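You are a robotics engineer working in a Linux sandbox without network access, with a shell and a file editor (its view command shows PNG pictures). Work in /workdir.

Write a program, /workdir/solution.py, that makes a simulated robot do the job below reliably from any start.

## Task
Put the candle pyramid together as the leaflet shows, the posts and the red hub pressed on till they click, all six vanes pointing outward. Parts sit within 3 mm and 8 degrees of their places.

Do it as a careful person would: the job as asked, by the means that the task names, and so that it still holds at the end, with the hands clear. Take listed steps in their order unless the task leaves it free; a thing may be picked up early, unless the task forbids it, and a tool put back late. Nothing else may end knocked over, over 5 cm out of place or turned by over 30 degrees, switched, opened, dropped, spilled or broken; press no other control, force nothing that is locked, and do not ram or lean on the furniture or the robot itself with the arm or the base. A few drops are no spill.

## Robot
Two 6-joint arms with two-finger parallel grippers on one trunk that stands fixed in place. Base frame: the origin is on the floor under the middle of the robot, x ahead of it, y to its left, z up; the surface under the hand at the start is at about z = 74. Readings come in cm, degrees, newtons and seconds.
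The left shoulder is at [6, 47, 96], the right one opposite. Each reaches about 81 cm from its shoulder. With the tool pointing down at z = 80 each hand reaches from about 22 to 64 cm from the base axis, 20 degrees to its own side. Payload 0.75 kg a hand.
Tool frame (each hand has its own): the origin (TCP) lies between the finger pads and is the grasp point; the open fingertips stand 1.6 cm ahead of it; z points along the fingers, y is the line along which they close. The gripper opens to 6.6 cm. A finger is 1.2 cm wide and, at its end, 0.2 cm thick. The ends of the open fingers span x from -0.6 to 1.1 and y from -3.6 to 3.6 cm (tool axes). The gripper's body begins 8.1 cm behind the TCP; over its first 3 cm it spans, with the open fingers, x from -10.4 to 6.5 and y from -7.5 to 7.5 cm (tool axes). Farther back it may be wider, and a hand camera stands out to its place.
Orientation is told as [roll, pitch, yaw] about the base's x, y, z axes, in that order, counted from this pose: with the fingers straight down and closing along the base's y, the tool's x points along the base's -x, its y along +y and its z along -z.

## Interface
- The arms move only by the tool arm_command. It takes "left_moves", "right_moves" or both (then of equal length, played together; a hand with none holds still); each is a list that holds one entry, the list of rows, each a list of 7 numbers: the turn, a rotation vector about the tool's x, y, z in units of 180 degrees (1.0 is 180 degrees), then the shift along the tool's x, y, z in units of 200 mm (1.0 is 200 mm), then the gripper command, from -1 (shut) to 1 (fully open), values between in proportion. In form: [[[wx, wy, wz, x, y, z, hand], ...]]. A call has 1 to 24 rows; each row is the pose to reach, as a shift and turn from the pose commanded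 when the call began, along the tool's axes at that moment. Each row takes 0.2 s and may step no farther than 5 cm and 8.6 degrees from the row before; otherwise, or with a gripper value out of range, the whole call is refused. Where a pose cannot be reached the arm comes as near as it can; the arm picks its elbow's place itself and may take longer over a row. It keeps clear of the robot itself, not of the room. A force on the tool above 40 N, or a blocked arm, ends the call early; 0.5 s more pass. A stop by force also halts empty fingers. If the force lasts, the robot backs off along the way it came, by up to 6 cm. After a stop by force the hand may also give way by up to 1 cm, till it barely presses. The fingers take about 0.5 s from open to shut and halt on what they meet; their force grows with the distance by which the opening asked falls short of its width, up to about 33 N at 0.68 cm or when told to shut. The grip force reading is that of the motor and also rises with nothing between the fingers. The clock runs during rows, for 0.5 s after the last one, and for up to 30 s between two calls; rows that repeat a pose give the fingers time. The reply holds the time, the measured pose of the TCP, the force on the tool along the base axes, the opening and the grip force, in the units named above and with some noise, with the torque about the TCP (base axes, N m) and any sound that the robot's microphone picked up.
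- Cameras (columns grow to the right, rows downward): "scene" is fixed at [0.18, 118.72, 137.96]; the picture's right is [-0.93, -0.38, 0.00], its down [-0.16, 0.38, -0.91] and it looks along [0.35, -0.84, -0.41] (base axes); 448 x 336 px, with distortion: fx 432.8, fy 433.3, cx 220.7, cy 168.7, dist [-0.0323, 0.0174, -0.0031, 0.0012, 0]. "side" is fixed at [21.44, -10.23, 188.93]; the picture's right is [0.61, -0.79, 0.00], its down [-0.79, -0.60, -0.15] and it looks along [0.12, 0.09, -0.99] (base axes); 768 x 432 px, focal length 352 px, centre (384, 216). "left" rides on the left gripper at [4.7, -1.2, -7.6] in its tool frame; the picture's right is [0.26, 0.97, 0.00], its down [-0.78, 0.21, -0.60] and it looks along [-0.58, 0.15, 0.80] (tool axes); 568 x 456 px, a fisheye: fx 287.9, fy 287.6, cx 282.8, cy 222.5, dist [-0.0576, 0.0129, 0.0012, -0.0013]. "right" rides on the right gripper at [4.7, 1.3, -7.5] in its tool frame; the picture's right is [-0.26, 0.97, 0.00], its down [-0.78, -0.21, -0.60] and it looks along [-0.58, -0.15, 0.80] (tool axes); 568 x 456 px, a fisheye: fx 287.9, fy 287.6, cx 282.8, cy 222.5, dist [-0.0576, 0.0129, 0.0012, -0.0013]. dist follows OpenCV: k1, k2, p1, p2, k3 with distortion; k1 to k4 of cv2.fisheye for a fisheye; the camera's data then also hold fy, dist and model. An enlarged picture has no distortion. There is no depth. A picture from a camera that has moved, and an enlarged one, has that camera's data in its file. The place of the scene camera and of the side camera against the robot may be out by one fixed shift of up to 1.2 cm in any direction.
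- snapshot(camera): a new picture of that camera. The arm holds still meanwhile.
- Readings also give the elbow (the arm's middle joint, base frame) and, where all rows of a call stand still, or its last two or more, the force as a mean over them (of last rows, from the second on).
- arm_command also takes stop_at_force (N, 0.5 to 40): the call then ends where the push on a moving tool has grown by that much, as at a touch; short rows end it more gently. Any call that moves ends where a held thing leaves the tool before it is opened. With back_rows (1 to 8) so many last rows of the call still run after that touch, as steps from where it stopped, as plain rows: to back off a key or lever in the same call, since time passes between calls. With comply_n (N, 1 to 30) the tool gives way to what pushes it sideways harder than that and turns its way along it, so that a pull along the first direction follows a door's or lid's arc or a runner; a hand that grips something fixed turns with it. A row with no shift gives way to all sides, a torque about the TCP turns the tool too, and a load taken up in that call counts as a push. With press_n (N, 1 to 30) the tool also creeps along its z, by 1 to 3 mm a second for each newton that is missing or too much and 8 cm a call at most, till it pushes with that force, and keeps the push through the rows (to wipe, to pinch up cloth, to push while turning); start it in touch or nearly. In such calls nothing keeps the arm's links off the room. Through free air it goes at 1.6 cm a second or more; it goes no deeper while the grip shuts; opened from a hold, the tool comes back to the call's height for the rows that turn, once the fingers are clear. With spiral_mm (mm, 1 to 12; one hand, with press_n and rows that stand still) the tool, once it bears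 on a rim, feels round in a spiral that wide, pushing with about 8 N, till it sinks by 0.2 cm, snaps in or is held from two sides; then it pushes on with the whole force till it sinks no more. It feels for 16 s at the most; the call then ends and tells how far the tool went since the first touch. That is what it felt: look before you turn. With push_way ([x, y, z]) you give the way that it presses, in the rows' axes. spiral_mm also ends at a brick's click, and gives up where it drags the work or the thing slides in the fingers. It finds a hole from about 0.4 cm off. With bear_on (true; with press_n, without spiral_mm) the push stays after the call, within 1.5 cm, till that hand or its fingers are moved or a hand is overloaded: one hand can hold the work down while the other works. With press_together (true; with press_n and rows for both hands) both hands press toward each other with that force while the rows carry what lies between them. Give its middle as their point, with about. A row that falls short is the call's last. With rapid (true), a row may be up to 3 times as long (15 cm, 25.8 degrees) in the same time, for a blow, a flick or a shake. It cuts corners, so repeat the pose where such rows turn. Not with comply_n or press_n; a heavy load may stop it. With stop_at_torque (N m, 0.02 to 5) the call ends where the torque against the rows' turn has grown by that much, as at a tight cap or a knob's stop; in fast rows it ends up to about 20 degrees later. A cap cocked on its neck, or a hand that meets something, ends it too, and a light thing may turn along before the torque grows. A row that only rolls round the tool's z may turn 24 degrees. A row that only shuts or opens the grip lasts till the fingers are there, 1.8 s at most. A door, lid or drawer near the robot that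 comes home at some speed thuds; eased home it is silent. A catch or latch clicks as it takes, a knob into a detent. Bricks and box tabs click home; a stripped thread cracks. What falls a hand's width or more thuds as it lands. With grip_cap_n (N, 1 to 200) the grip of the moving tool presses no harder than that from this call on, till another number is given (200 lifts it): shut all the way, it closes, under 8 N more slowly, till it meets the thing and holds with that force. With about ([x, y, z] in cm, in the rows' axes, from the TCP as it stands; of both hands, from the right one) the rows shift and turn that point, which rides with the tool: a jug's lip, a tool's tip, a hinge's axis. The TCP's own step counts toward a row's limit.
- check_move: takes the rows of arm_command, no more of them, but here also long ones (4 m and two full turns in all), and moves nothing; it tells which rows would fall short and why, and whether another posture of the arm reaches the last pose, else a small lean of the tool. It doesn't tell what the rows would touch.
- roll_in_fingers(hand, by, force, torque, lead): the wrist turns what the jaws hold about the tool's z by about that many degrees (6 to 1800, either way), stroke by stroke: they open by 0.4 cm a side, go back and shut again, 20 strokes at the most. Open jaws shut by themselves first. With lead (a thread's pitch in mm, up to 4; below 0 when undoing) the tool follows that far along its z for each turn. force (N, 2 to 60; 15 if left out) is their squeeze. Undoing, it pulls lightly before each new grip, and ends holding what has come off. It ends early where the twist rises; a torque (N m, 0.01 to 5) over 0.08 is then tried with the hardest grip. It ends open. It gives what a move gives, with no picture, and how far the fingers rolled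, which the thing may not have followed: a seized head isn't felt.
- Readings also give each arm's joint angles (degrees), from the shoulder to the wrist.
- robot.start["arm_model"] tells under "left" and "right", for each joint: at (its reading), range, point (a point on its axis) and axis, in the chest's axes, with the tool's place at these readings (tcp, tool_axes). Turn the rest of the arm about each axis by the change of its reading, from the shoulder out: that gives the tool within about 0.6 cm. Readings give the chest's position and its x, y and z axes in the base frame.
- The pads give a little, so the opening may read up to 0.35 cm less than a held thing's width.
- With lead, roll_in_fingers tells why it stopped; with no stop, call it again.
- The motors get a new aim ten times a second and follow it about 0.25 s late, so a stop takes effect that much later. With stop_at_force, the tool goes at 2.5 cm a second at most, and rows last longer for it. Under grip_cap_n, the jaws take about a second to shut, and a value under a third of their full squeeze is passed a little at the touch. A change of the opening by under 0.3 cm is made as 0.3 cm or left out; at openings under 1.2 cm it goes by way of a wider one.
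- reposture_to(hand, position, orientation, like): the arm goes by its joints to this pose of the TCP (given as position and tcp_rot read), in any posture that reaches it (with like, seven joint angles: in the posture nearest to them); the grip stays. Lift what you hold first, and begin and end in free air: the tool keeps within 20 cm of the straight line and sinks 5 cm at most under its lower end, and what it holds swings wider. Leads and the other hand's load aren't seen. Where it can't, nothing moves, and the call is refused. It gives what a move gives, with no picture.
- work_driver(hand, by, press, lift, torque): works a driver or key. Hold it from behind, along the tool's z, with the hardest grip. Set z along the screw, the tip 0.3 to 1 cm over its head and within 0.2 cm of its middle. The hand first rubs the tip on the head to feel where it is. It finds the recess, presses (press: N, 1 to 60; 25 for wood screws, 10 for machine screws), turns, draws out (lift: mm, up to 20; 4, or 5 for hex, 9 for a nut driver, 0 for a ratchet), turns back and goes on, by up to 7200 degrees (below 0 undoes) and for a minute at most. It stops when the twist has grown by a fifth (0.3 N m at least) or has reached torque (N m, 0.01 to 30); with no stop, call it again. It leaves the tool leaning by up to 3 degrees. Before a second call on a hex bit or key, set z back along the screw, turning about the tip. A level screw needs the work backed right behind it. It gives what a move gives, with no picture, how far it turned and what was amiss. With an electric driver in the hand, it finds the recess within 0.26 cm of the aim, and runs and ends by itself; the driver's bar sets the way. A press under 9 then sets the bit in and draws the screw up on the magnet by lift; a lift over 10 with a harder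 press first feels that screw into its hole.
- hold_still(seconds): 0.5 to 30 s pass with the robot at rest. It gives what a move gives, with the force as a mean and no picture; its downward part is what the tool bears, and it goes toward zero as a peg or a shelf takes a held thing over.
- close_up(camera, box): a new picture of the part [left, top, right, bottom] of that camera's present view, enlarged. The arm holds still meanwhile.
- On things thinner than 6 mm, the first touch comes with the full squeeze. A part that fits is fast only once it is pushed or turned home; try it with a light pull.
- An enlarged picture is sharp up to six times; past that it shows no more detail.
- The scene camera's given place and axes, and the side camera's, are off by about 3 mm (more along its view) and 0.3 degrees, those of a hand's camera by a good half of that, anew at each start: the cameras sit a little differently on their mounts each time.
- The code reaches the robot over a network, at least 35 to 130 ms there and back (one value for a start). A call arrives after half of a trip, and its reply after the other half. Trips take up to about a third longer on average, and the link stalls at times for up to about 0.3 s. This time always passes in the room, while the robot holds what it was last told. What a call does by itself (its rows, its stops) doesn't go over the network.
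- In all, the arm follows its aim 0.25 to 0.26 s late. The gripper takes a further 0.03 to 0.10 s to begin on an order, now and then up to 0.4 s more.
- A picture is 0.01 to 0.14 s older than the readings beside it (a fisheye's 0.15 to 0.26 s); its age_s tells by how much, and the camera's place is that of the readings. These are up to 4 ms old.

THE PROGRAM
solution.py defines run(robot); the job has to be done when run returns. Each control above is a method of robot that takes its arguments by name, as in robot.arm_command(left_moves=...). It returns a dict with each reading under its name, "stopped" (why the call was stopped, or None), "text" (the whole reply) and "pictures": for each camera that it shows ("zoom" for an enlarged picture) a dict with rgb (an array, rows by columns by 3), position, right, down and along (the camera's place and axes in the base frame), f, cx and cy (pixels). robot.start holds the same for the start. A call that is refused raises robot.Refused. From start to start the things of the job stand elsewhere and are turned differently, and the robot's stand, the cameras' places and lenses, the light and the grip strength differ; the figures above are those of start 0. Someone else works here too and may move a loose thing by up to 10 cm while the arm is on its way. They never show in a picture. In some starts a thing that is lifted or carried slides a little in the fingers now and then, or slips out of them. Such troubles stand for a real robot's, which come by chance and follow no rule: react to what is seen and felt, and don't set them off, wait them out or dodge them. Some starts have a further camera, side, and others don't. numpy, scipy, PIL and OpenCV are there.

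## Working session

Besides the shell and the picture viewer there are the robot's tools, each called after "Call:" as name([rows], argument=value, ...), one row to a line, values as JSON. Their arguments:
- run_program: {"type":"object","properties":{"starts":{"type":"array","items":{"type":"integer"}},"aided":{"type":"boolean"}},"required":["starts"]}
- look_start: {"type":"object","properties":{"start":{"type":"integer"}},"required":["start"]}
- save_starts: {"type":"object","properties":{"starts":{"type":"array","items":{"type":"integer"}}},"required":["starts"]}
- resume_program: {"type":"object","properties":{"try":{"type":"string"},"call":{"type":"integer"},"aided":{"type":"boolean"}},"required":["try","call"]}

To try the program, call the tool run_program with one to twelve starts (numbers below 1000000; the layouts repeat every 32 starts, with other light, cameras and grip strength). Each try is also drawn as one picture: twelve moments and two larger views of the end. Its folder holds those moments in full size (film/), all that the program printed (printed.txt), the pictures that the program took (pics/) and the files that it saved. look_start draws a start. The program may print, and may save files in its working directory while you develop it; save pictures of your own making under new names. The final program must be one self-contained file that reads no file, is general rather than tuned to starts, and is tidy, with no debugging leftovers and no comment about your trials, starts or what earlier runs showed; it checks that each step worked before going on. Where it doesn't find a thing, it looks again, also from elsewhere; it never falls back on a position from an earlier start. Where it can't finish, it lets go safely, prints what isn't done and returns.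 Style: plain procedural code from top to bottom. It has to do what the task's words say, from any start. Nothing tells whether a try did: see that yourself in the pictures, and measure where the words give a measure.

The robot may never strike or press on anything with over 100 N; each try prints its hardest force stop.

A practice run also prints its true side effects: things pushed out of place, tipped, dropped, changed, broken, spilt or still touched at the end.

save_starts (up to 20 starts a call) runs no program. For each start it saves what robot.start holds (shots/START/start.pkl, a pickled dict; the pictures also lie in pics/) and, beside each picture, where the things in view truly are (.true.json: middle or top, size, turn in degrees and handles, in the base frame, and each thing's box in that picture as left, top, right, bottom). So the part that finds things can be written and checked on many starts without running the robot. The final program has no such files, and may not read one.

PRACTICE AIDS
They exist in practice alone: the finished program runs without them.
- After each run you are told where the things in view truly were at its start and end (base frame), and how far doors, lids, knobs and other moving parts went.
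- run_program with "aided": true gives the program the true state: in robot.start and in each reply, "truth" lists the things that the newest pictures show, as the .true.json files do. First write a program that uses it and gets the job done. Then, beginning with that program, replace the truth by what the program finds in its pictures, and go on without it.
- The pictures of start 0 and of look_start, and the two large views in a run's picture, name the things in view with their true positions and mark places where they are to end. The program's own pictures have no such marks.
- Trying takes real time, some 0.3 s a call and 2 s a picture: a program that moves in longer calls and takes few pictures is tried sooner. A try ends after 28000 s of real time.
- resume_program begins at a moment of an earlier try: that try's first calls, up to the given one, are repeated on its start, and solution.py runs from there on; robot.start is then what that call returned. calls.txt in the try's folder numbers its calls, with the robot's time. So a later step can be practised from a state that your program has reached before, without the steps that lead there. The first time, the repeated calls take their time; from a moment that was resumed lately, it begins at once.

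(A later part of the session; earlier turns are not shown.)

```bash
cd /workdir && cat v/dev.py && cat v/sum.sh v/L
```

```text
np.set_printoptions(precision=2,suppress=True,linewidth=200)
import pickle as _pk, time as _tm, os as _os, re as _re
class Trace:
    def __init__(s,robot,n=0): s._r=robot; s.start=robot.start; s.Refused=robot.Refused; s.n=n; s.t=0; s.last=None
    def __getattr__(s,name):
        f=getattr(s._r,name)
        def g(**k):
            s.n+=1
            try: r=f(**k)
            except s.Refused as e: say('    REFUSED',name,str(e)[:150]); raise
            s.t=r.get('time_s',s.t); s.last=r
            extra=[l for l in r.get('text','').split('\n') if _re.search('click|thud|crack|sound|heard|slid|left the',l)]
            if r.get('stopped') or extra: say('   ',name,'STOP=%s'%str(r.get('stopped'))[:110],[e[:60] for e in extra if e[:7]!='stopped'])
            return r
        return g
DBG=Record(saved=-1,n=0,moves=[],robot=None)
_log=open('log.txt','w')
def say(*a): print('[%d %.0fs]'%(DBG.robot.n,DBG.robot.t),*a,flush=True,file=_log)
def snap(tag,view,items=()):
    im=view.rgb[:,:,::-1].copy()
    for S,T in items:
        E=seen_edges(view,S,T,most=1500)
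        for p in E.pixels.round().astype(int): im[p[1]:p[1]+2,p[0]:p[0]+1]=(255,60,255)
    DBG.n+=1; cv2.putText(im,'%d %s'%(DBG.n,tag),(4,20),0,0.65,(0,255,255),2); cv2.imwrite('d%03d_%s.jpg'%(DBG.n,tag.split()[0]),im,[1,85])
_look=look; _looks=open('looks.txt','w')
def look(arm,*a,**k):
    v=_look(arm,*a,**k); print(__import__('json').dumps([arm.side,v.joints.tolist(),v.opening]),file=_looks,flush=True); return v
_follow=follow
def follow(arm,path,*a,**k):
    s=_follow(arm,path,*a,**k)
    if s: say('follow:',s,arm.q-path[-1])
    return s
_refit=refit
def refit(world,views,part,*a,**k):
    t=_tm.time(); old=pose_of(part); f=_refit(world,views,part,*a,**k); m=MIDDLES[part.kind]
    snap('%s %.2f n%d'%(part.kind,f.score,f.count),views[-1],[(SHAPES[part.kind],f.pose)])
    say('  d%d fit'%DBG.n,part.kind,views[-1].arm.side[0],'%.2f n%d'%(f.score,f.count),'turn',turn_of(f.pose@inv(old)).round(1),'shift',apply(f.pose,m)-apply(old,m),'%.1fs'%(_tm.time()-t))
    return f
_settle=settle
def settle(arm,point,*a,**k):
    f=arm.force; m=point-arm.pose[:3,3]; r=_settle(arm,point,*a,**k); say('  settle',(100*m).round(),f.round(),'->',(100*(point-arm.pose[:3,3])).round(),arm.force.round()); return r
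_go=go
def go(world,arm,goal,*a,**k):
    r=_go(world,arm,goal,*a,**k)
    if not r: say('go failed',arm.side,arm.q,goal)
    return r
def save(world):
    arms=list(world.arms.values()); keep=[(a.robot,a.reply) for a in arms]; r=world.robot
    if r.n==DBG.saved: return
    for a in arms: a.robot=None; a.reply=None
    world.robot=None; lens=[a.lens for a in arms]; DBG.saved=r.n
    for a in arms: a.lens={**a.lens,'rgb':np.zeros(a.lens['rgb'].shape[:2]+(0,),np.uint8)}
    class P(_pk.Pickler):
        def reducer_override(s,o):
            if isinstance(o,Record): return (__import__('argparse').Namespace,(),o.__dict__)
            return NotImplemented
    with open('ck_%d_%.1f.pkl'%(r.n,r.t),'wb') as f: P(f).dump((world,r.n))
    for a,(x,y),l in zip(arms,keep,lens): a.robot,a.reply,a.lens=x,y,l
    world.robot=r
def restore(robot):
    class U(_pk.Unpickler):
        def find_class(s,m,n): return Record if n=='Namespace' else super().find_class(m,n)
    import glob
    st=robot.hold_still(seconds=0.5); t=st['time_s']; best=None
    for f in sorted(glob.glob('/workdir/runs/*/ck_*.pkl')):
        dt=abs(float(f.split('_')[-1][:-4])-t)
        if dt<40:
            world,n=U(open(f,'rb')).load()
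            d=sum(norm(a.read[:3,3]-st[a.side+'_position']) for a in world.arms.values())+dt/100
            if best is None or d<=best[0]: best=(d,world,n,f)
    d,world,n,f=best; print('restored',f,round(d,2),t)
    robot=DBG.robot=world.robot=Trace(robot,n+1); robot.t=t
    for a in world.arms.values(): a.robot=robot; a.reply=st; take_reading(a,st); a.aim=None
    world.spoiled={}
    if 'patch' in globals(): patch(world)
    return world
def logged(name,fmt):
    f=globals()[name]
    def g(*a,**k):
        t=_tm.time(); r=f(*a,**k); say(name,fmt(r,*a),'(%.0fs)'%(_tm.time()-t)); return r
    globals()[name]=g
def _w(w): return 'cost %.1f %s by %d'%(w.cost,w.act,w.by)+(' %s tilt %d w%.1f/%.1f at %s'%(w.arm.side,angle(w.stance.pose[:3,2],-EZ),w.grasp.width,w.grasp.plain.width,w.part.pose[:2,3].round()) if w.act=='pick' else ' tilt %d'%angle(w.stance.pose[:3,2],-EZ) if w.act=='place' else ' w%.1f'%w.grasp.width)
for _n in ('pick','hand_over','place'): logged(_n,lambda r,W,p,w:'%s %s open %s clicks %d'%(p.kind,r,[a.opening for a in W.arms.values()],sum(a.clicks for a in W.arms.values())))
logged('swing',lambda r,W,p,by:'%s %d %s'%(p.kind,by,r))

def quiet(name,report):
    f=globals()[name]
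    def g(world,part,seat,*a,**k):
        global look,refit
        vs=[]; fs=[]; lk,rf=look,refit
        def look(*a,**k): vs.append(lk(*a,**k)); return vs[-1]
        def refit(*a,**k): fs.append(_refit(*a,**k)); return fs[-1]
        try: r=f(world,part,seat,*a,**k)
        finally: look,refit=lk,rf
        for v in vs: snap(name[4:],v,[(x.shape,x.pose) for x in fs]+([(SHAPES[part.kind],pose_of(part))] if len(fs)==1 else []))
        t=tip_of(part.kind); sc=' '.join('%.2f/%d'%(x.score,x.count) for x in fs)
        if r is None: say('  d%d'%DBG.n,name[4:],'NOT SEEN',part.kind,sc)
        elif name=='see_seat': say('  d%d'%DBG.n,'seat',part.kind,len(vs),sc,(100*(apply(pose_of(part),t)-apply(r,t))).round(),turn_of(pose_of(part)@inv(r)).round(1))
        else: say('  d%d'%DBG.n,'amiss',part.kind,sc,(100*r.aside[:2]).round(),'h %d lean %.1f'%(100*r.height,r.lean))
        return r
    globals()[name]=g
quiet('see_seat',0); quiet('see_amiss',0)
_push=push_down
def push_down(arm,start,point,force,aside=ORIGIN):
    r=_push(arm,start,point,force,aside); say('    push',force,(100*aside[:2]).round(),'read',(100*(arm.pose-links(arm.shoulder,start)[2])[:3,3]).round(),(arm.q-start).round(1),np.round(arm.reply.get(arm.side+'_mean force',arm.force),1)); return r

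logged('next_way',lambda r,W,k:'== %s %s'%(k,_w(r) if r.cost<np.inf else 'NO WAY'))
logged('look_for_lost',lambda r,W:'parts %d'%len(W.parts))
logged('set_down',lambda r,W,a:str(r)); logged('inspect',lambda r,W:str(r)); logged('sits_well',lambda r,W,p,*a:'%s %s'%(p.kind,r))
logged('take_stock',lambda r,W,v:'%s views %d %s'%(r,len(v),' '.join('%s%s'%(p.kind[:4],'?'*p.lost) for p in W.parts if is_loose(p) and (p.lost or not r))))
logged('tune_by_base',lambda r,W,*a:'%s table %.2f %s'%(None if r is None else r[:3,3],W.table,W.tuning.reshape(2,12)[:,:6].ravel()))
logged('press_again',lambda r,W:'missing %d'%missing_clicks(W))
_next_step=next_step
def next_step(world):
    save(world); n=sum(p.parent is not None for p in world.parts)
    if n>DBG.most: DBG.most,DBG.since=n,DBG.robot.t
    if _os.path.exists('/workdir/STOP') or DBG.stop(world) or DBG.robot.t-DBG.since>DBG.patience: raise SystemExit
    return _next_step(world)
DBG.stop=lambda world:False; DBG.most=-1; DBG.patience=420
def run(robot):
    import resource,traceback
    try:
        if 'arm_model' not in robot.start or robot.start.get('time_s',1)>0: world=restore(robot)
        else:
            DBG.robot=Trace(robot); world=new_world(DBG.robot)
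            if not survey(world): print('NO BASE'); return
            for p in world.parts: say('  :',p.kind,p.pose[:3,3].round(1),p.pose[:3,2].round(2))
            save(world); say('surveyed; MB',resource.getrusage(0).ru_maxrss//1024)
        if not any(p.parent or p.holder for p in world.parts): turn_base(world)
        assemble(world); finish(world); say('end; MB',resource.getrusage(0).ru_maxrss//1024)
    except SystemExit: print('stopped by request at',DBG.most,'parts')
    except Exception: print(traceback.format_exc()[-1500:])
#!/bin/bash
# trouble lines of the logs
for f in "$@"; do echo "--- $f"; grep -v ' : \|heard: snap' $f/log.txt | grep 'False\|STOP=[^N]\|heard\|NOT SEEN\|failed\|NO WAY\|look_for\|set_down\|press_again\|inspect\|follow:' | cut -c1-${W:-170} | head -${N:-14}; done
#!/bin/bash
awk -F'[][ ]' -v a=$2 -v b=$3 '$2>=a && $2<=b' /workdir/runs/$1/log.txt | cut -c1-${W:-160}
```

Call:
run_program(starts=[0,3,7,8,9,10,12,13,14,15,33,38])

```text
start 0: the program ran to its end; ended at 1784 s after 1043 calls; force stops 0; side effects: none; picture: runs/032_start0/film.png
truly, at the start (base frame, cm): pyramid base middle [46.3, 4.2, 75.9], turned -7.0 degrees; turntable middle [55.0, 23.2, 84.2], turned -90.0 degrees; fir tree middle [29.5, 32.2, 77.4], turned 118.0 degrees; candle middle [33.5, -26.3, 77.7], turned -90.0 degrees; fir tree middle [40.9, 40.5, 77.4], turned -98.0 degrees; candle middle [33.5, -31.8, 77.7], turned -90.0 degrees; fir tree middle [40.3, 27.7, 77.4], turned 133.0 degrees; candle middle [33.5, -37.3, 77.7], turned -90.0 degrees; three-armed crown middle [55.0, 39.9, 75.3], turned -38.0 degrees; vane middle [49.1, -29.4, 75.4], turned -108.0 degrees; vane middle [44.6, -16.3, 75.1], turned 153.0 degrees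; vane middle [49.0, -40.6, 75.1], turned -92.0 degrees; vane middle [37.3, -45.5, 75.1], turned -57.0 degrees; vane middle [65.6, -26.7, 75.1], turned -35.0 degrees; vane middle [69.6, -38.9, 75.1], turned -92.0 degrees; post middle [36.0, 41.7, 82.4], turned -90.0 degrees
truly, at the end (base frame, cm): pyramid base middle [46.3, 4.2, 75.9], turned -8.0 degrees; turntable middle [46.4, 4.2, 85.2], turned 43.0 degrees; fir tree middle [43.2, 5.1, 80.8], turned 93.0 degrees; candle middle [49.7, -4.0, 80.2], turned 53.0 degrees; fir tree middle [47.1, 1.0, 80.8], turned 150.0 degrees; candle middle [37.6, 5.3, 80.2], turned 43.0 degrees; fir tree middle [48.8, 6.4, 80.8], turned -151.0 degrees; candle middle [51.7, 11.2, 80.2], turned -18.0 degrees; three-armed crown middle [45.3, 2.8, 91.2], turned -128.0 degrees; vane middle [42.8, 10.4, 95.9], turned 120.0 degrees; vane middle [39.2, 4.2, 95.9], turned 180.0 degrees; vane middle [53.5, 4.1, 95.9], turned 0.0 degrees; vane middle [50.0, 10.3, 95.9], turned 60.0 degrees; vane middle [49.9, -2.1, 95.9], turned -60.0 degrees; vane middle [42.8, -2.0, 95.9], turned -120.0 degrees; post middle [41.9, -1.5, 83.3], turned -91.0 degrees
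The pyramid is put together.

start 3: the program ran to its end; ended at 2147 s after 1165 calls; force stops 0; side effects: none; picture: runs/032_start3/film.png
truly, at the start (base frame, cm): pyramid base middle [55.0, -11.3, 75.9], turned 177.0 degrees; turntable middle [60.0, 8.2, 84.2], turned -90.0 degrees; fir tree middle [35.5, 19.6, 77.4], turned -6.0 degrees; candle middle [38.5, -41.3, 77.7], turned -90.0 degrees; fir tree middle [39.7, -11.8, 77.4], turned 145.0 degrees; candle middle [38.5, -46.8, 77.7], turned -90.0 degrees; fir tree middle [49.5, 4.0, 77.4], turned -54.0 degrees; candle middle [38.5, -52.3, 77.7], turned -90.0 degrees; three-armed crown middle [57.0, 25.8, 75.3], turned 151.0 degrees; vane middle [33.8, -30.6, 75.3], turned -97.0 degrees; vane middle [48.9, -54.3, 75.1], turned -146.0 degrees; vane middle [63.4, -34.8, 75.1], turned 133.0 degrees; vane middle [50.5, -43.3, 75.5], turned -115.0 degrees; vane middle [57.0, -47.7, 76.3], turned -90.0 degrees; vane middle [66.6, -49.6, 75.3], turned 159.0 degrees; post middle [41.0, 26.7, 82.4], turned -90.0 degrees
truly, at the end (base frame, cm): pyramid base middle [54.9, -10.2, 75.9], turned 140.0 degrees; turntable middle [54.9, -10.2, 85.2], turned 55.0 degrees; fir tree middle [51.6, -9.9, 80.8], turned 161.0 degrees; candle middle [61.6, -15.8, 80.2], turned 56.0 degrees; fir tree middle [56.7, -7.5, 80.8], turned -72.0 degrees; candle middle [56.4, -1.5, 80.2], turned 22.0 degrees; fir tree middle [56.3, -13.2, 80.8], turned 35.0 degrees; candle middle [46.7, -13.2, 80.2], turned -80.0 degrees; three-armed crown middle [53.6, -9.1, 91.2], turned 140.0 degrees; vane middle [47.8, -9.8, 95.9], turned 177.0 degrees; vane middle [51.7, -3.8, 95.9], turned 117.0 degrees; vane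 middle [51.0, -16.2, 95.9], turned -123.0 degrees; vane middle [58.1, -16.6, 95.9], turned -63.0 degrees; vane middle [62.0, -10.6, 95.9], turned -3.0 degrees; vane middle [58.8, -4.2, 95.9], turned 57.0 degrees; post middle [53.7, -17.3, 83.3], turned 152.0 degrees
Not done: 1 x click

start 7: the program ran to its end; ended at 1604 s after 857 calls; force stops 0; side effects: none; picture: runs/032_start7/film.png
truly, at the start (base frame, cm): pyramid base middle [43.4, -2.1, 75.9], turned 179.0 degrees; turntable middle [49.0, 15.8, 83.3], turned 90.0 degrees; fir tree middle [57.9, 5.0, 77.4], turned -166.0 degrees; candle middle [33.5, -31.3, 77.7], turned -90.0 degrees; fir tree middle [41.0, 40.0, 77.4], turned -117.0 degrees; candle middle [33.5, -36.8, 77.7], turned -90.0 degrees; fir tree middle [29.7, 32.6, 77.4], turned 28.0 degrees; candle middle [33.5, -42.3, 77.7], turned -90.0 degrees; three-armed crown middle [67.0, 34.9, 75.3], turned 126.0 degrees; vane middle [45.0, -23.2, 76.3], turned -90.0 degrees; vane middle [52.0, -23.2, 76.3], turned -90.0 degrees; vane middle [59.0, -23.2, 76.3], turned -90.0 degrees; vane middle [38.8, -41.9, 75.1], turned -117.0 degrees; vane middle [29.8, -41.3, 75.3], turned -99.0 degrees; vane middle [62.0, -35.8, 75.3], turned 165.0 degrees; post middle [36.0, 36.7, 82.4], turned -90.0 degrees
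truly, at the end (base frame, cm): pyramid base middle [42.9, -1.2, 75.9], turned 148.0 degrees; turntable middle [43.0, -1.2, 85.2], turned 146.0 degrees; fir tree middle [42.7, -4.5, 80.8], turned -105.0 degrees; candle middle [35.1, -5.3, 80.2], turned 39.0 degrees; fir tree middle [40.2, 0.6, 80.8], turned -86.0 degrees; candle middle [43.3, 7.6, 80.2], turned 17.0 degrees; fir tree middle [45.9, 0.2, 80.8], turned -122.0 degrees; candle middle [50.4, -5.9, 80.2], turned -172.0 degrees; three-armed crown middle [41.5, -0.4, 91.2], turned 148.0 degrees; vane middle [39.0, -7.2, 95.9], turned -124.0 degrees; vane middle [35.8, -0.7, 95.9], turned 176.0 degrees; vane middle [39.8, 5.2, 95.9], turned 116.0 degrees; vane middle [46.1, -7.7, 95.9], turned -64.0 degrees; vane middle [47.0, 4.7, 95.9], turned 56.0 degrees; vane middle [50.1, -1.7, 95.9], turned -4.0 degrees; post middle [42.6, -8.4, 83.3], turned -92.0 degrees
The pyramid is put together.

start 8: the program ran to its end; ended at 2049 s after 1006 calls; force stops 0; side effects: none; picture: runs/032_start8/film.png
truly, at the start (base frame, cm): pyramid base middle [42.0, -7.3, 75.9], turned 0.0 degrees; turntable middle [45.5, 11.6, 83.8], turned 14.0 degrees; fir tree middle [22.1, 19.5, 77.4], turned 155.0 degrees; candle middle [28.5, -36.3, 77.7], turned -90.0 degrees; fir tree middle [24.4, 26.5, 77.4], turned 38.0 degrees; candle middle [28.5, -41.8, 77.7], turned -90.0 degrees; fir tree middle [27.4, -3.2, 77.4], turned -51.0 degrees; candle middle [28.5, -47.3, 77.7], turned -90.0 degrees; three-armed crown middle [62.9, 28.3, 75.3], turned 20.0 degrees; vane middle [23.9, -39.3, 75.1], turned -96.0 degrees; vane middle [42.1, -24.6, 75.4], turned -121.0 degrees; vane middle [36.5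, -35.5, 75.1], turned 172.0 degrees; vane middle [36.8, -43.9, 75.3], turned -80.0 degrees; vane middle [49.0, -46.7, 75.1], turned -109.0 degrees; vane middle [55.9, -32.5, 75.1], turned 45.0 degrees; post middle [31.0, 31.7, 82.4], turned -90.0 degrees
truly, at the end (base frame, cm): pyramid base middle [41.9, -7.1, 75.9], turned 0.0 degrees; turntable middle [42.0, -7.2, 85.2], turned -133.0 degrees; fir tree middle [41.0, -4.0, 80.8], turned 133.0 degrees; candle middle [33.1, -7.1, 80.2], turned 60.0 degrees; fir tree middle [39.7, -9.6, 80.8], turned 133.0 degrees; candle middle [46.4, 0.4, 80.2], turned -159.0 degrees; fir tree middle [45.2, -7.9, 80.8], turned -134.0 degrees; candle middle [46.4, -14.7, 80.2], turned -150.0 degrees; three-armed crown middle [43.6, -7.1, 91.2], turned 0.0 degrees; vane middle [45.8, -13.2, 95.9], turned -58.0 degrees; vane middle [38.6, -13.5, 95.9], turned -118.0 degrees; vane middle [38.1, -1.1, 95.9], turned 122.0 degrees; vane middle [49.1, -6.9, 95.9], turned 2.0 degrees; vane middle [45.3, -0.8, 95.9], turned 62.0 degrees; vane middle [34.8, -7.4, 95.9], turned -178.0 degrees; post middle [49.2, -7.1, 83.3], turned -165.0 degrees
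The pyramid is put together.

start 9: the program ran to its end; ended at 1284 s after 791 calls; force stops 0; side effects: none; picture: runs/032_start9/film.png
truly, at the start (base frame, cm): pyramid base middle [44.9, 2.5, 75.9], turned 8.0 degrees; turntable middle [60.0, 23.2, 84.2], turned -90.0 degrees; fir tree middle [62.4, 12.4, 77.4], turned -84.0 degrees; candle middle [38.5, -26.3, 77.7], turned -90.0 degrees; fir tree middle [32.2, 26.5, 77.4], turned 43.0 degrees; candle middle [38.5, -31.8, 77.7], turned -90.0 degrees; fir tree middle [64.4, -0.7, 77.4], turned -140.0 degrees; candle middle [38.5, -37.3, 77.7], turned -90.0 degrees; three-armed crown middle [53.0, 40.1, 75.3], turned 102.0 degrees; vane middle [41.0, -43.6, 75.1], turned -171.0 degrees; vane middle [55.5, -18.5, 75.5], turned 60.0 degrees; vane middle [64.3, -11.5, 75.5], turned -96.0 degrees; vane middle [50.0, -32.7, 76.3], turned -90.0 degrees; vane middle [74.0, -25.7, 75.1], turned 93.0 degrees; vane middle [70.0, -37.0, 75.1], turned 43.0 degrees; post middle [41.0, 41.7, 82.4], turned -90.0 degrees
truly, at the end (base frame, cm): pyramid base middle [45.2, 2.4, 75.9], turned 10.0 degrees; turntable middle [45.2, 2.4, 85.2], turned -136.0 degrees; fir tree middle [48.4, 1.5, 80.8], turned 179.0 degrees; candle middle [38.5, -26.3, 77.7], turned -90.0 degrees; fir tree middle [44.4, 5.6, 80.8], turned 42.0 degrees; candle middle [38.5, -31.8, 77.7], turned -90.0 degrees; fir tree middle [42.9, 0.2, 80.8], turned -167.0 degrees; candle middle [38.5, -37.3, 77.7], turned -90.0 degrees; three-armed crown middle [46.9, 2.7, 91.2], turned 10.0 degrees; vane middle [41.8, 8.7, 95.9], turned 119.0 degrees; vane middle [41.5, -3.7, 95.9], turned -121.0 degrees; vane middle [64.3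, -11.5, 75.5], turned -96.0 degrees; vane middle [38.1, 2.6, 95.9], turned 179.0 degrees; vane middle [74.0, -25.7, 75.1], turned 93.0 degrees; vane middle [52.4, 2.3, 95.9], turned -1.0 degrees; post middle [40.6, 7.9, 83.3], turned -131.0 degrees
Not done: 2 x vane, 3 x candle

start 10: the program ran to its end; ended at 1442 s after 809 calls; force stops 0; side effects: none; picture: runs/032_start10/film.png
truly, at the start (base frame, cm): pyramid base middle [49.4, -0.4, 75.9], turned 1.0 degrees; turntable middle [55.0, 18.3, 84.2], turned -90.0 degrees; fir tree middle [37.3, 20.1, 77.4], turned 140.0 degrees; candle middle [33.5, -31.3, 77.7], turned -90.0 degrees; fir tree middle [30.4, 8.1, 77.4], turned 113.0 degrees; candle middle [33.5, -36.8, 77.7], turned -90.0 degrees; fir tree middle [43.2, 32.1, 77.4], turned -110.0 degrees; candle middle [33.5, -42.3, 77.7], turned -90.0 degrees; three-armed crown middle [67.3, 35.5, 75.3], turned 175.0 degrees; vane middle [44.7, -23.3, 75.5], turned 85.0 degrees; vane middle [52.0, -23.2, 76.3], turned -90.0 degrees; vane middle [59.0, -23.2, 76.3], turned -90.0 degrees; vane middle [49.5, -43.0, 75.3], turned 137.0 degrees; vane middle [41.5, -30.8, 75.3], turned -18.0 degrees; vane middle [61.0, -31.0, 75.2], turned 180.0 degrees; post middle [36.0, 36.7, 82.4], turned -90.0 degrees
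truly, at the end (base frame, cm): pyramid base middle [49.2, -0.1, 75.9], turned 1.0 degrees; turntable middle [49.2, -0.1, 85.2], turned -63.0 degrees; fir tree middle [45.9, 0.0, 80.8], turned 90.0 degrees; candle middle [40.4, -0.4, 80.2], turned 52.0 degrees; fir tree middle [50.7, -3.0, 80.8], turned 132.0 degrees; candle middle [53.7, -7.6, 80.2], turned 61.0 degrees; fir tree middle [51.0, 2.7, 80.8], turned -25.0 degrees; candle middle [53.4, 7.6, 80.2], turned -8.0 degrees; three-armed crown middle [48.2, 1.4, 91.2], turned 121.0 degrees; vane middle [52.5, -6.5, 95.9], turned -63.0 degrees; vane middle [45.3, -6.2, 95.9], turned -123.0 degrees; vane middle [53.0, 5.9, 95.9], turned 57.0 degrees; vane middle [42.1, 0.2, 95.9], turned 177.0 degrees; vane middle [45.9, 6.2, 95.9], turned 117.0 degrees; vane middle [56.3, -0.5, 95.9], turned -3.0 degrees; post middle [56.4, 0.0, 83.3], turned -132.0 degrees
The pyramid is put together.

start 12: the program ran to its end; ended at 724 s after 371 calls; force stops 0; side effects: pyramid tree0 on the floor; picture: runs/032_start12/film.png
truly, at the start (base frame, cm): pyramid base middle [52.8, 2.8, 75.9], turned 1.0 degrees; turntable middle [60.0, 23.2, 84.2], turned -90.0 degrees; fir tree middle [35.7, 39.0, 77.4], turned 155.0 degrees; candle middle [38.5, -26.3, 77.7], turned -90.0 degrees; fir tree middle [35.4, 29.9, 77.4], turned -86.0 degrees; candle middle [38.5, -31.8, 77.7], turned -90.0 degrees; fir tree middle [37.9, -0.1, 77.4], turned 161.0 degrees; candle middle [38.5, -37.3, 77.7], turned -90.0 degrees; three-armed crown middle [53.4, 41.9, 75.3], turned 158.0 degrees; vane middle [50.1, -21.5, 75.1], turned 55.0 degrees; vane middle [72.3, -22.1, 75.1], turned -120.0 degrees; vane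 middle [56.6, -12.0, 75.2], turned -179.0 degrees; vane middle [50.3, -43.7, 75.1], turned -111.0 degrees; vane middle [44.4, -32.9, 75.1], turned -107.0 degrees; vane middle [64.0, -32.7, 76.3], turned -90.0 degrees; post middle [41.0, 41.7, 82.4], turned -90.0 degrees
truly, at the end (base frame, cm): pyramid base middle [52.9, 2.8, 75.9], turned 1.0 degrees; turntable middle [52.8, 2.8, 85.2], turned -53.0 degrees; fir tree middle [80.3, 22.7, 1.2], turned -103.0 degrees; candle middle [38.5, -26.3, 77.7], turned -90.0 degrees; fir tree middle [54.8, 0.1, 80.8], turned 4.0 degrees; candle middle [38.5, -31.8, 77.7], turned -90.0 degrees; fir tree middle [49.6, 2.4, 80.8], turned -117.0 degrees; candle middle [38.5, -37.3, 77.7], turned -90.0 degrees; three-armed crown middle [53.4, 41.9, 75.3], turned 158.0 degrees; vane middle [50.1, -21.5, 75.1], turned 55.0 degrees; vane middle [72.3, -22.1, 75.1], turned -120.0 degrees; vane middle [56.6, -12.0, 75.2], turned -179.0 degrees; vane middle [50.3, -43.7, 75.1], turned -111.0 degrees; vane middle [44.4, -32.9, 75.1], turned -107.0 degrees; vane middle [64.0, -32.7, 76.3], turned -90.0 degrees; post middle [41.0, 41.7, 82.4], turned -90.0 degrees
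stopped by request at 3 parts

start 13: the program ran to its end; ended at 1774 s after 985 calls; force stops 0; side effects: none; picture: runs/032_start13/film.png
truly, at the start (base frame, cm): pyramid base middle [45.7, -7.3, 75.9], turned 1.0 degrees; turntable middle [42.8, 12.6, 83.8], turned -104.0 degrees; fir tree middle [39.4, 27.5, 77.4], turned 151.0 degrees; candle middle [28.5, -36.3, 77.7], turned -90.0 degrees; fir tree middle [25.2, 18.6, 77.4], turned -87.0 degrees; candle middle [28.5, -41.8, 77.7], turned -90.0 degrees; fir tree middle [32.4, 7.2, 77.4], turned 90.0 degrees; candle middle [28.5, -47.3, 77.7], turned -90.0 degrees; three-armed crown middle [57.5, 33.0, 75.3], turned 11.0 degrees; vane middle [46.5, -32.1, 75.1], turned -114.0 degrees; vane middle [26.6, 0.8, 75.1], turned 82.0 degrees; vane middle [54.2, -25.3, 75.5], turned 60.0 degrees; vane middle [35.5, -39.5, 75.1], turned 41.0 degrees; vane middle [64.8, -44.4, 75.1], turned -131.0 degrees; vane middle [50.4, -47.5, 75.1], turned 93.0 degrees; post middle [31.0, 31.7, 82.4], turned -90.0 degrees
truly, at the end (base frame, cm): pyramid base middle [45.7, -7.4, 75.9], turned 0.0 degrees; turntable middle [45.7, -7.4, 85.2], turned 79.0 degrees; fir tree middle [48.2, -9.6, 80.8], turned 74.0 degrees; candle middle [37.0, -7.4, 80.2], turned -124.0 degrees; fir tree middle [42.6, -8.5, 80.8], turned 139.0 degrees; candle middle [50.1, 0.2, 80.2], turned 109.0 degrees; fir tree middle [46.4, -4.2, 80.8], turned -77.0 degrees; candle middle [50.1, -15.0, 80.2], turned -158.0 degrees; three-armed crown middle [47.4, -7.5, 91.2], turned 0.0 degrees; vane middle [47.6, -14.3, 95.9], turned -74.0 degrees; vane middle [50.7, -2.3, 95.9], turned 46.0 degrees; vane middle [43.8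, -0.5, 95.9], turned 106.0 degrees; vane middle [38.8, -5.6, 95.9], turned 166.0 degrees; vane middle [52.7, -9.2, 95.9], turned -14.0 degrees; vane middle [40.7, -12.5, 95.9], turned -134.0 degrees; post middle [42.1, -13.7, 83.3], turned -119.0 degrees
The pyramid is put together.

start 14: the program ran to its end; ended at 1936 s after 1076 calls; force stops 0; side effects: none; picture: runs/032_start14/film.png
truly, at the start (base frame, cm): pyramid base middle [49.8, -0.5, 75.9], turned 2.0 degrees; turntable middle [55.0, 18.2, 84.2], turned -90.0 degrees; fir tree middle [41.0, 33.7, 77.4], turned 19.0 degrees; candle middle [33.5, -31.3, 77.7], turned -90.0 degrees; fir tree middle [41.2, 41.0, 77.4], turned -159.0 degrees; candle middle [33.5, -36.8, 77.7], turned -90.0 degrees; fir tree middle [29.6, 25.7, 77.4], turned 180.0 degrees; candle middle [33.5, -42.3, 77.7], turned -90.0 degrees; three-armed crown middle [58.6, 35.8, 75.3], turned -108.0 degrees; vane middle [40.8, -42.6, 75.1], turned -62.0 degrees; vane middle [71.2, -38.6, 75.1], turned 65.0 degrees; vane middle [55.3, -22.1, 75.6], turned 24.0 degrees; vane middle [28.4, -33.5, 75.1], turned 61.0 degrees; vane middle [52.0, -37.7, 76.3], turned -90.0 degrees; vane middle [59.0, -37.7, 76.3], turned -90.0 degrees; post middle [36.0, 36.7, 82.4], turned -90.0 degrees
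truly, at the end (base frame, cm): pyramid base middle [51.9, -1.0, 75.9], turned 15.0 degrees; turntable middle [51.9, -1.1, 85.2], turned 123.0 degrees; fir tree middle [50.5, -4.0, 80.8], turned -101.0 degrees; candle middle [43.4, -3.3, 80.2], turned 34.0 degrees; fir tree middle [55.2, -0.9, 80.8], turned 92.0 degrees; candle middle [58.1, -7.2, 80.2], turned 134.0 degrees; fir tree middle [50.1, 1.7, 80.8], turned -32.0 degrees; candle middle [54.2, 7.5, 80.2], turned -6.0 degrees; three-armed crown middle [51.5, -2.7, 91.3], turned -105.0 degrees; vane middle [57.4, -5.7, 95.9], turned -41.0 degrees; vane middle [45.2, -3.4, 95.9], turned -161.0 degrees; vane middle [46.5, 3.6, 95.9], turned 139.0 degrees; vane middle [50.6, -8.1, 95.9], turned -101.0 degrees; vane middle [53.2, 6.0, 95.9], turned 79.0 degrees; vane middle [58.7, 1.3, 95.9], turned 19.0 degrees; post middle [58.9, 0.8, 83.3], turned -78.0 degrees
Not done: 1 x click

start 15: the program ran to its end; ended at 1718 s after 1021 calls; force stops 0; side effects: none; picture: runs/032_start15/film.png
truly, at the start (base frame, cm): pyramid base middle [48.4, -2.3, 75.9], turned -2.0 degrees; turntable middle [62.2, 17.9, 83.3], turned -84.0 degrees; fir tree middle [29.5, 41.4, 77.4], turned 0.0 degrees; candle middle [33.5, -31.3, 77.7], turned -90.0 degrees; fir tree middle [48.1, 22.3, 77.4], turned -89.0 degrees; candle middle [33.5, -36.8, 77.7], turned -90.0 degrees; fir tree middle [29.9, 11.1, 77.4], turned -25.0 degrees; candle middle [33.5, -42.3, 77.7], turned -90.0 degrees; three-armed crown middle [49.6, 35.3, 75.3], turned 67.0 degrees; vane middle [31.3, -5.8, 75.3], turned -81.0 degrees; vane middle [52.9, -20.3, 75.4], turned -125.0 degrees; vane middle [73.8, -38.4,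 75.1], turned -68.0 degrees; vane middle [41.9, -42.4, 75.3], turned -27.0 degrees; vane middle [53.1, -42.3, 75.1], turned 30.0 degrees; vane middle [64.4, -42.4, 75.3], turned 69.0 degrees; post middle [36.0, 36.7, 82.4], turned -90.0 degrees
truly, at the end (base frame, cm): pyramid base middle [48.0, -2.0, 75.9], turned -5.0 degrees; turntable middle [48.0, -2.0, 85.2], turned -8.0 degrees; fir tree middle [51.3, -2.4, 80.8], turned -142.0 degrees; candle middle [39.2, -1.2, 80.2], turned 15.0 degrees; fir tree middle [46.8, 1.1, 80.8], turned -132.0 degrees; candle middle [51.7, -10.0, 80.2], turned 156.0 degrees; fir tree middle [46.0, -4.6, 80.8], turned 119.0 degrees; candle middle [53.1, 5.2, 80.2], turned -87.0 degrees; three-armed crown middle [47.2, -0.4, 91.2], turned 115.0 degrees; vane middle [53.8, 2.3, 95.9], turned 36.0 degrees; vane middle [54.6, -4.8, 95.9], turned -24.0 degrees; vane middle [47.3, 5.1, 95.9], turned 96.0 degrees; vane middle [48.8, -9.1, 95.9], turned -84.0 degrees; vane middle [42.3, -6.2, 95.9], turned -144.0 degrees; vane middle [41.5, 0.9, 95.9], turned 156.0 degrees; post middle [55.2, -2.6, 83.3], turned -158.0 degrees
The pyramid is put together.

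start 33: the program ran to its end; ended at 1562 s after 903 calls; force stops 0; side effects: none; picture: runs/032_start33/film.png
truly, at the start (base frame, cm): pyramid base middle [47.0, -2.3, 75.9], turned 0.0 degrees; turntable middle [60.9, 17.5, 83.3], turned -35.0 degrees; fir tree middle [30.1, 23.6, 77.4], turned -164.0 degrees; candle middle [33.5, -31.3, 77.7], turned -90.0 degrees; fir tree middle [31.2, 14.4, 77.4], turned -115.0 degrees; candle middle [33.5, -36.8, 77.7], turned -90.0 degrees; fir tree middle [26.2, 14.7, 77.4], turned 63.0 degrees; candle middle [33.5, -42.3, 77.7], turned -90.0 degrees; three-armed crown middle [54.7, 37.3, 75.3], turned 126.0 degrees; vane middle [31.3, 6.0, 75.1], turned 99.0 degrees; vane middle [52.0, -23.2, 76.3], turned -90.0 degrees; vane middle [64.6, -22.5, 75.1], turned -105.0 degrees; vane middle [43.0, -35.7, 75.5], turned 36.0 degrees; vane middle [77.4, -31.5, 75.1], turned -6.0 degrees; vane middle [44.0, -19.9, 75.5], turned 80.0 degrees; post middle [36.0, 36.7, 82.4], turned -90.0 degrees
truly, at the end (base frame, cm): pyramid base middle [47.3, -2.5, 75.9], turned 1.0 degrees; turntable middle [47.3, -2.5, 85.2], turned -109.0 degrees; fir tree middle [46.3, -5.6, 80.8], turned -155.0 degrees; candle middle [38.5, -2.6, 80.2], turned 39.0 degrees; fir tree middle [45.2, 0.0, 80.8], turned 79.0 degrees; candle middle [51.8, -10.1, 80.2], turned 161.0 degrees; fir tree middle [50.6, -1.9, 80.8], turned 90.0 degrees; candle middle [51.6, 5.2, 80.2], turned -19.0 degrees; three-armed crown middle [49.0, -2.5, 91.2], turned 0.0 degrees; vane middle [54.4, -3.4, 95.9], turned -7.0 degrees; vane middle [51.6, 3.2, 95.9], turned 53.0 degrees; vane middle [50.1, -9.1, 95.9], turned -67.0 degrees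; vane middle [44.5, 4.1, 95.9], turned 113.0 degrees; vane middle [40.2, -1.6, 95.9], turned 173.0 degrees; vane middle [43.0, -8.2, 95.9], turned -127.0 degrees; post middle [54.5, -2.4, 83.3], turned -101.0 degrees
Not done: 1 x click

start 38: the program ran to its end; ended at 1549 s after 822 calls; force stops 0; side effects: none; picture: runs/032_start38/film.png
truly, at the start (base frame, cm): pyramid base middle [42.8, -6.1, 75.9], turned -3.0 degrees; turntable middle [50.0, 13.2, 84.2], turned -90.0 degrees; fir tree middle [24.1, 10.4, 77.4], turned 75.0 degrees; candle middle [28.5, -36.3, 77.7], turned -90.0 degrees; fir tree middle [36.7, 22.6, 77.4], turned -61.0 degrees; candle middle [28.5, -41.8, 77.7], turned -90.0 degrees; fir tree middle [25.2, 0.6, 77.4], turned -150.0 degrees; candle middle [28.5, -47.3, 77.7], turned -90.0 degrees; three-armed crown middle [47.6, 29.7, 75.3], turned 2.0 degrees; vane middle [40.0, -28.2, 76.3], turned -90.0 degrees; vane middle [47.0, -28.2, 76.3], turned -90.0 degrees; vane middle [34.2, -42.3, 75.1], turned -107.0 degrees; vane middle [63.9, -31.3, 75.1], turned 13.0 degrees; vane middle [63.1, -44.6, 75.1], turned 57.0 degrees; vane middle [49.9, -47.8, 75.3], turned 125.0 degrees; post middle [31.0, 31.7, 82.4], turned -90.0 degrees
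truly, at the end (base frame, cm): pyramid base middle [42.8, -6.0, 75.9], turned -3.0 degrees; turntable middle [42.8, -6.0, 85.2], turned -5.0 degrees; fir tree middle [41.4, -3.0, 80.8], turned -91.0 degrees; candle middle [34.0, -5.5, 80.2], turned 154.0 degrees; fir tree middle [40.9, -8.6, 80.8], turned 162.0 degrees; candle middle [47.5, 1.4, 80.2], turned 143.0 degrees; fir tree middle [46.1, -6.2, 80.8], turned -83.0 degrees; candle middle [46.8, -13.8, 80.2], turned -166.0 degrees; three-armed crown middle [41.9, -7.3, 91.2], turned -123.0 degrees; vane middle [49.1, -2.6, 95.9], turned 28.0 degrees; vane middle [48.8, -9.8, 95.9], turned -32.0 degrees; vane middle [43.1, 1.2, 95.9], turned 88.0 degrees; vane middle [36.8, -2.1, 95.9], turned 148.0 degrees; vane middle [42.5, -13.1, 95.9], turned -92.0 degrees; vane middle [36.5, -9.2, 95.9], turned -152.0 degrees; post middle [50.0, -6.3, 83.3], turned -109.0 degrees
The pyramid is put together.
```

```bash
cd /workdir && N=22 v/sum.sh runs/032_start{3,14,33}
```

```text
--- runs/032_start3
[441 770s]     arm_command STOP=None ['heard: pop']
[611 1060s] next_way == vane NO WAY (0s)
[617 1075s] set_down True (23s)
[626 1093s]   d140 amiss NOT SEEN post 
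[628 1098s] look_for_lost parts 25 (40s)
[766 1359s]     arm_command STOP=None ['heard: pop']
[767 1362s]     arm_command STOP=stopped in row 11 (right hand): the held thing left the tool; the commanded pose is now the measured one []
[767 1362s] follow: stopped in row 11 (right hand): the held thing left the tool; the commanded pose is now the measured one [ -5.01  -3.87   6.56  17.42  -9.17 -32.72]
[771 1367s] swing hub -60 False (56s)
[771 1367s] press_again missing 1 (0s)
[787 1398s] press_again missing 1 (56s)
[787 1398s] press_again missing 1 (0s)
[791 1405s] press_again missing 1 (9s)
[791 1405s] press_again missing 1 (0s)
[801 1430s]     arm_command STOP=stopped in row 3 (right hand): the held thing left the tool; the commanded pose is now the measured one []
[801 1430s] follow: stopped in row 3 (right hand): the held thing left the tool; the commanded pose is now the measured one [-10.78  11.72 -20.24  33.88  25.03 -68.79]
[805 1435s] swing hub -60 False (45s)
[814 1455s] next_way == vane NO WAY (0s)
[818 1464s] set_down True (11s)
[829 1487s] look_for_lost parts 25 (30s)
[837 1506s] next_way == vane NO WAY (1s)
[841 1517s] set_down True (13s)
--- runs/032_start14
[74 122s] take_stock False views 34 leaf wide wide wide wide long turn tree tree tree post post crow hub vane vane vane vane vane vane cand cand cand (84s)
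[450 786s]     arm_command STOP=None ['heard: pop']
[475 821s] press_again missing 1 (8s)
[475 821s] press_again missing 1 (0s)
[480 833s] press_again missing 1 (14s)
[489 852s] look_for_lost parts 25 (29s)
[519 895s] press_again missing 1 (84s)
[530 914s]     arm_command STOP=None ['heard: pop']
[532 918s] press_again missing 1 (34s)
[779 1372s] pick vane False open [2.42, 2.73] clicks 3 (26s)
[792 1404s] look_for_lost parts 25 (42s)
[801 1426s] swing hub 90 False (34s)
[1075 1919s] inspect True (67s)
--- runs/032_start33
[348 611s]     arm_command STOP=None ['heard: pop']
[351 614s]     arm_command STOP=None ['heard: pop']
[354 618s]     arm_command STOP=None ['heard: pop']
[370 650s]     arm_command STOP=None ['heard: pop']
[372 654s] press_again missing 1 (65s)
[385 676s]     arm_command STOP=None ['heard: pop']
[387 680s] press_again missing 1 (44s)
[406 715s] press_again missing 1 (56s)
[477 816s] press_again missing 1 (80s)
[706 1206s] swing hub -90 False (40s)
[902 1546s] inspect True (77s)
```

```bash
cd /workdir && N=25 v/sum.sh runs/032_start{9,12}
```

```text
--- runs/032_start9
[638 1025s] next_way == vane NO WAY (1s)
[647 1044s] look_for_lost parts 25 (30s)
[647 1044s] next_way == vane NO WAY (1s)
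[655 1056s] look_for_lost parts 25 (22s)
[655 1056s] next_way == vane NO WAY (1s)
[664 1074s] look_for_lost parts 25 (34s)
[664 1074s] next_way == vane NO WAY (1s)
[672 1089s] look_for_lost parts 25 (27s)
[672 1089s] next_way == vane NO WAY (1s)
[683 1108s] look_for_lost parts 25 (35s)
[683 1108s] next_way == vane NO WAY (2s)
[694 1126s] look_for_lost parts 25 (29s)
[694 1126s] next_way == vane NO WAY (1s)
[702 1140s] look_for_lost parts 25 (22s)
[702 1140s] next_way == vane NO WAY (1s)
[710 1154s] look_for_lost parts 25 (22s)
[710 1154s] next_way == vane NO WAY (1s)
[718 1167s] look_for_lost parts 25 (22s)
[718 1167s] next_way == vane NO WAY (1s)
[731 1186s] look_for_lost parts 25 (26s)
[731 1186s] next_way == vane NO WAY (1s)
[739 1200s] look_for_lost parts 25 (23s)
[739 1200s] next_way == vane NO WAY (1s)
[747 1214s] look_for_lost parts 25 (24s)
[747 1214s] next_way == vane NO WAY (2s)
--- runs/032_start12
[187 350s]     arm_command STOP=stopped in row 8 (left hand): the held thing left the tool; the commanded pose is now the measured one ['heard: thud']
[187 350s] follow: stopped in row 8 (left hand): the held thing left the tool; the commanded pose is now the measured one [ 0.06 -0.35 -0.18  0.34  0.14  0.13]
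[189 356s]     arm_command STOP=None ['heard: thud']
[201 378s] take_stock False views 4 leaf wide wide wide long long tree? post post post crow hub vane vane vane vane vane vane cand cand cand (1s)
[230 429s] take_stock False views 16 leaf wide wide wide long long tree? post post post crow hub vane vane vane vane vane vane cand cand cand (4s)
[276 524s] take_stock False views 36 leaf wide wide wide long long tree? post post post crow hub vane vane vane vane vane vane cand cand cand (4s)
[276 524s] look_for_lost parts 24 (270s)
[322 618s] take_stock False views 20 leaf wide wide wide long long post post post crow hub vane vane vane vane vane vane cand cand cand (1s)
[322 618s] look_for_lost parts 24 (141s)
[371 724s] take_stock False views 20 leaf wide wide wide long long post post post crow hub vane vane vane vane vane vane cand cand cand (2s)
[371 724s] look_for_lost parts 24 (146s)
```

```bash
cd /workdir && W=200 v/L 032_start12 165 192; cat runs/032_start12/calls.txt | sed -n '178,192p' | cut -c1-200; ls runs/032_start12/d0[23]*
```

```text
[167 302s]   d27 amiss tree 0.75/464 0.71/101 [1. 5.] h 3 lean 1.7
[167 302s] sits_well tree True (3s)
[167 302s] place tree True open [3.56, 6.6] clicks 0 (71s)
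[167 302s] next_way == tree cost 3.2 pick by 60 left tilt 44 w2.3/2.3 at [36. 39.] (7s)
[169 312s]   d28 fit turntable l 0.76 n479 turn [-0.   0.   0.3] shift [-0.01  0.06  0.03] 0.4s
[171 314s]   d29 fit turntable l 0.76 n959 turn [ 0. -0. -0.] shift [ 0.   -0.01  0.02] 0.2s
[172 316s]   settle [4. 1. 5.] [-8.  6. -1.] -> [4. 1. 5.] [-8.  6. -1.]
[177 327s]   d30 fit turntable l 0.74 n482 turn [-0.  -0.  -1.3] shift [-0.07  0.01 -0.03] 0.5s
[177 327s] swing turntable 60 True (37s)
[177 327s] next_way == tree cost 0.8 pick by 0 left tilt 44 w2.3/2.3 at [36. 39.] (1s)
[182 342s]   d31 fit tree l 0.74 n118 turn [-0.  -0.3 -0. ] shift [ 0.01  0.02 -0.01] 0.0s
[184 344s]   d32 fit tree l 0.72 n241 turn [-0.1 -0.7 -0. ] shift [-0.03  0.01  0.02] 0.1s
[185 346s]   settle [-3. -1. -4.] [-2.  2.  4.] -> [-3. -1. -4.] [-2.  2.  4.]
[187 350s]     arm_command STOP=stopped in row 8 (left hand): the held thing left the tool; the commanded pose is now the measured one ['heard: thud']
[187 350s] follow: stopped in row 8 (left hand): the held thing left the tool; the commanded pose is now the measured one [ 0.06 -0.35 -0.18  0.34  0.14  0.13]
[187 350s] pick tree True open [0.0, 6.6] clicks 0 (34s)
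[188 350s]   d33 fit tree l 0.22 n43 turn [0.5 1.1 0. ] shift [ 0.15 -0.68  0.67] 0.6s
[189 356s]     arm_command STOP=None ['heard: thud']
178 336.6 s arm_command
179 337.6 s reposture_to
180 338.7 s reposture_to
181 341.8 s arm_command
182 341.9 s close_up
183 343.8 s arm_command
184 343.9 s close_up
185 345.8 s arm_command
186 347.6 s arm_command
187 350.4 s arm_command
188 350.6 s close_up
189 355.5 s arm_command
190 357.4 s reposture_to
191 358.8 s arm_command
192 360.0 s reposture_to
runs/032_start12/d020_tree.jpg
runs/032_start12/d021_tree.jpg
runs/032_start12/d022_seat.jpg
runs/032_start12/d023_seat.jpg
runs/032_start12/d024_seat.jpg
runs/032_start12/d025_seat.jpg
runs/032_start12/d026_amiss.jpg
runs/032_start12/d027_amiss.jpg
runs/032_start12/d028_turntable.jpg
runs/032_start12/d029_turntable.jpg
runs/032_start12/d030_turntable.jpg
runs/032_start12/d031_tree.jpg
runs/032_start12/d032_tree.jpg
runs/032_start12/d033_tree.jpg
runs/032_start12/d034_tree.jpg
runs/032_start12/d035_post.jpg
runs/032_start12/d036_post.jpg
runs/032_start12/d037_post.jpg
runs/032_start12/d038_crown.jpg
runs/032_start12/d039_base.jpg
```

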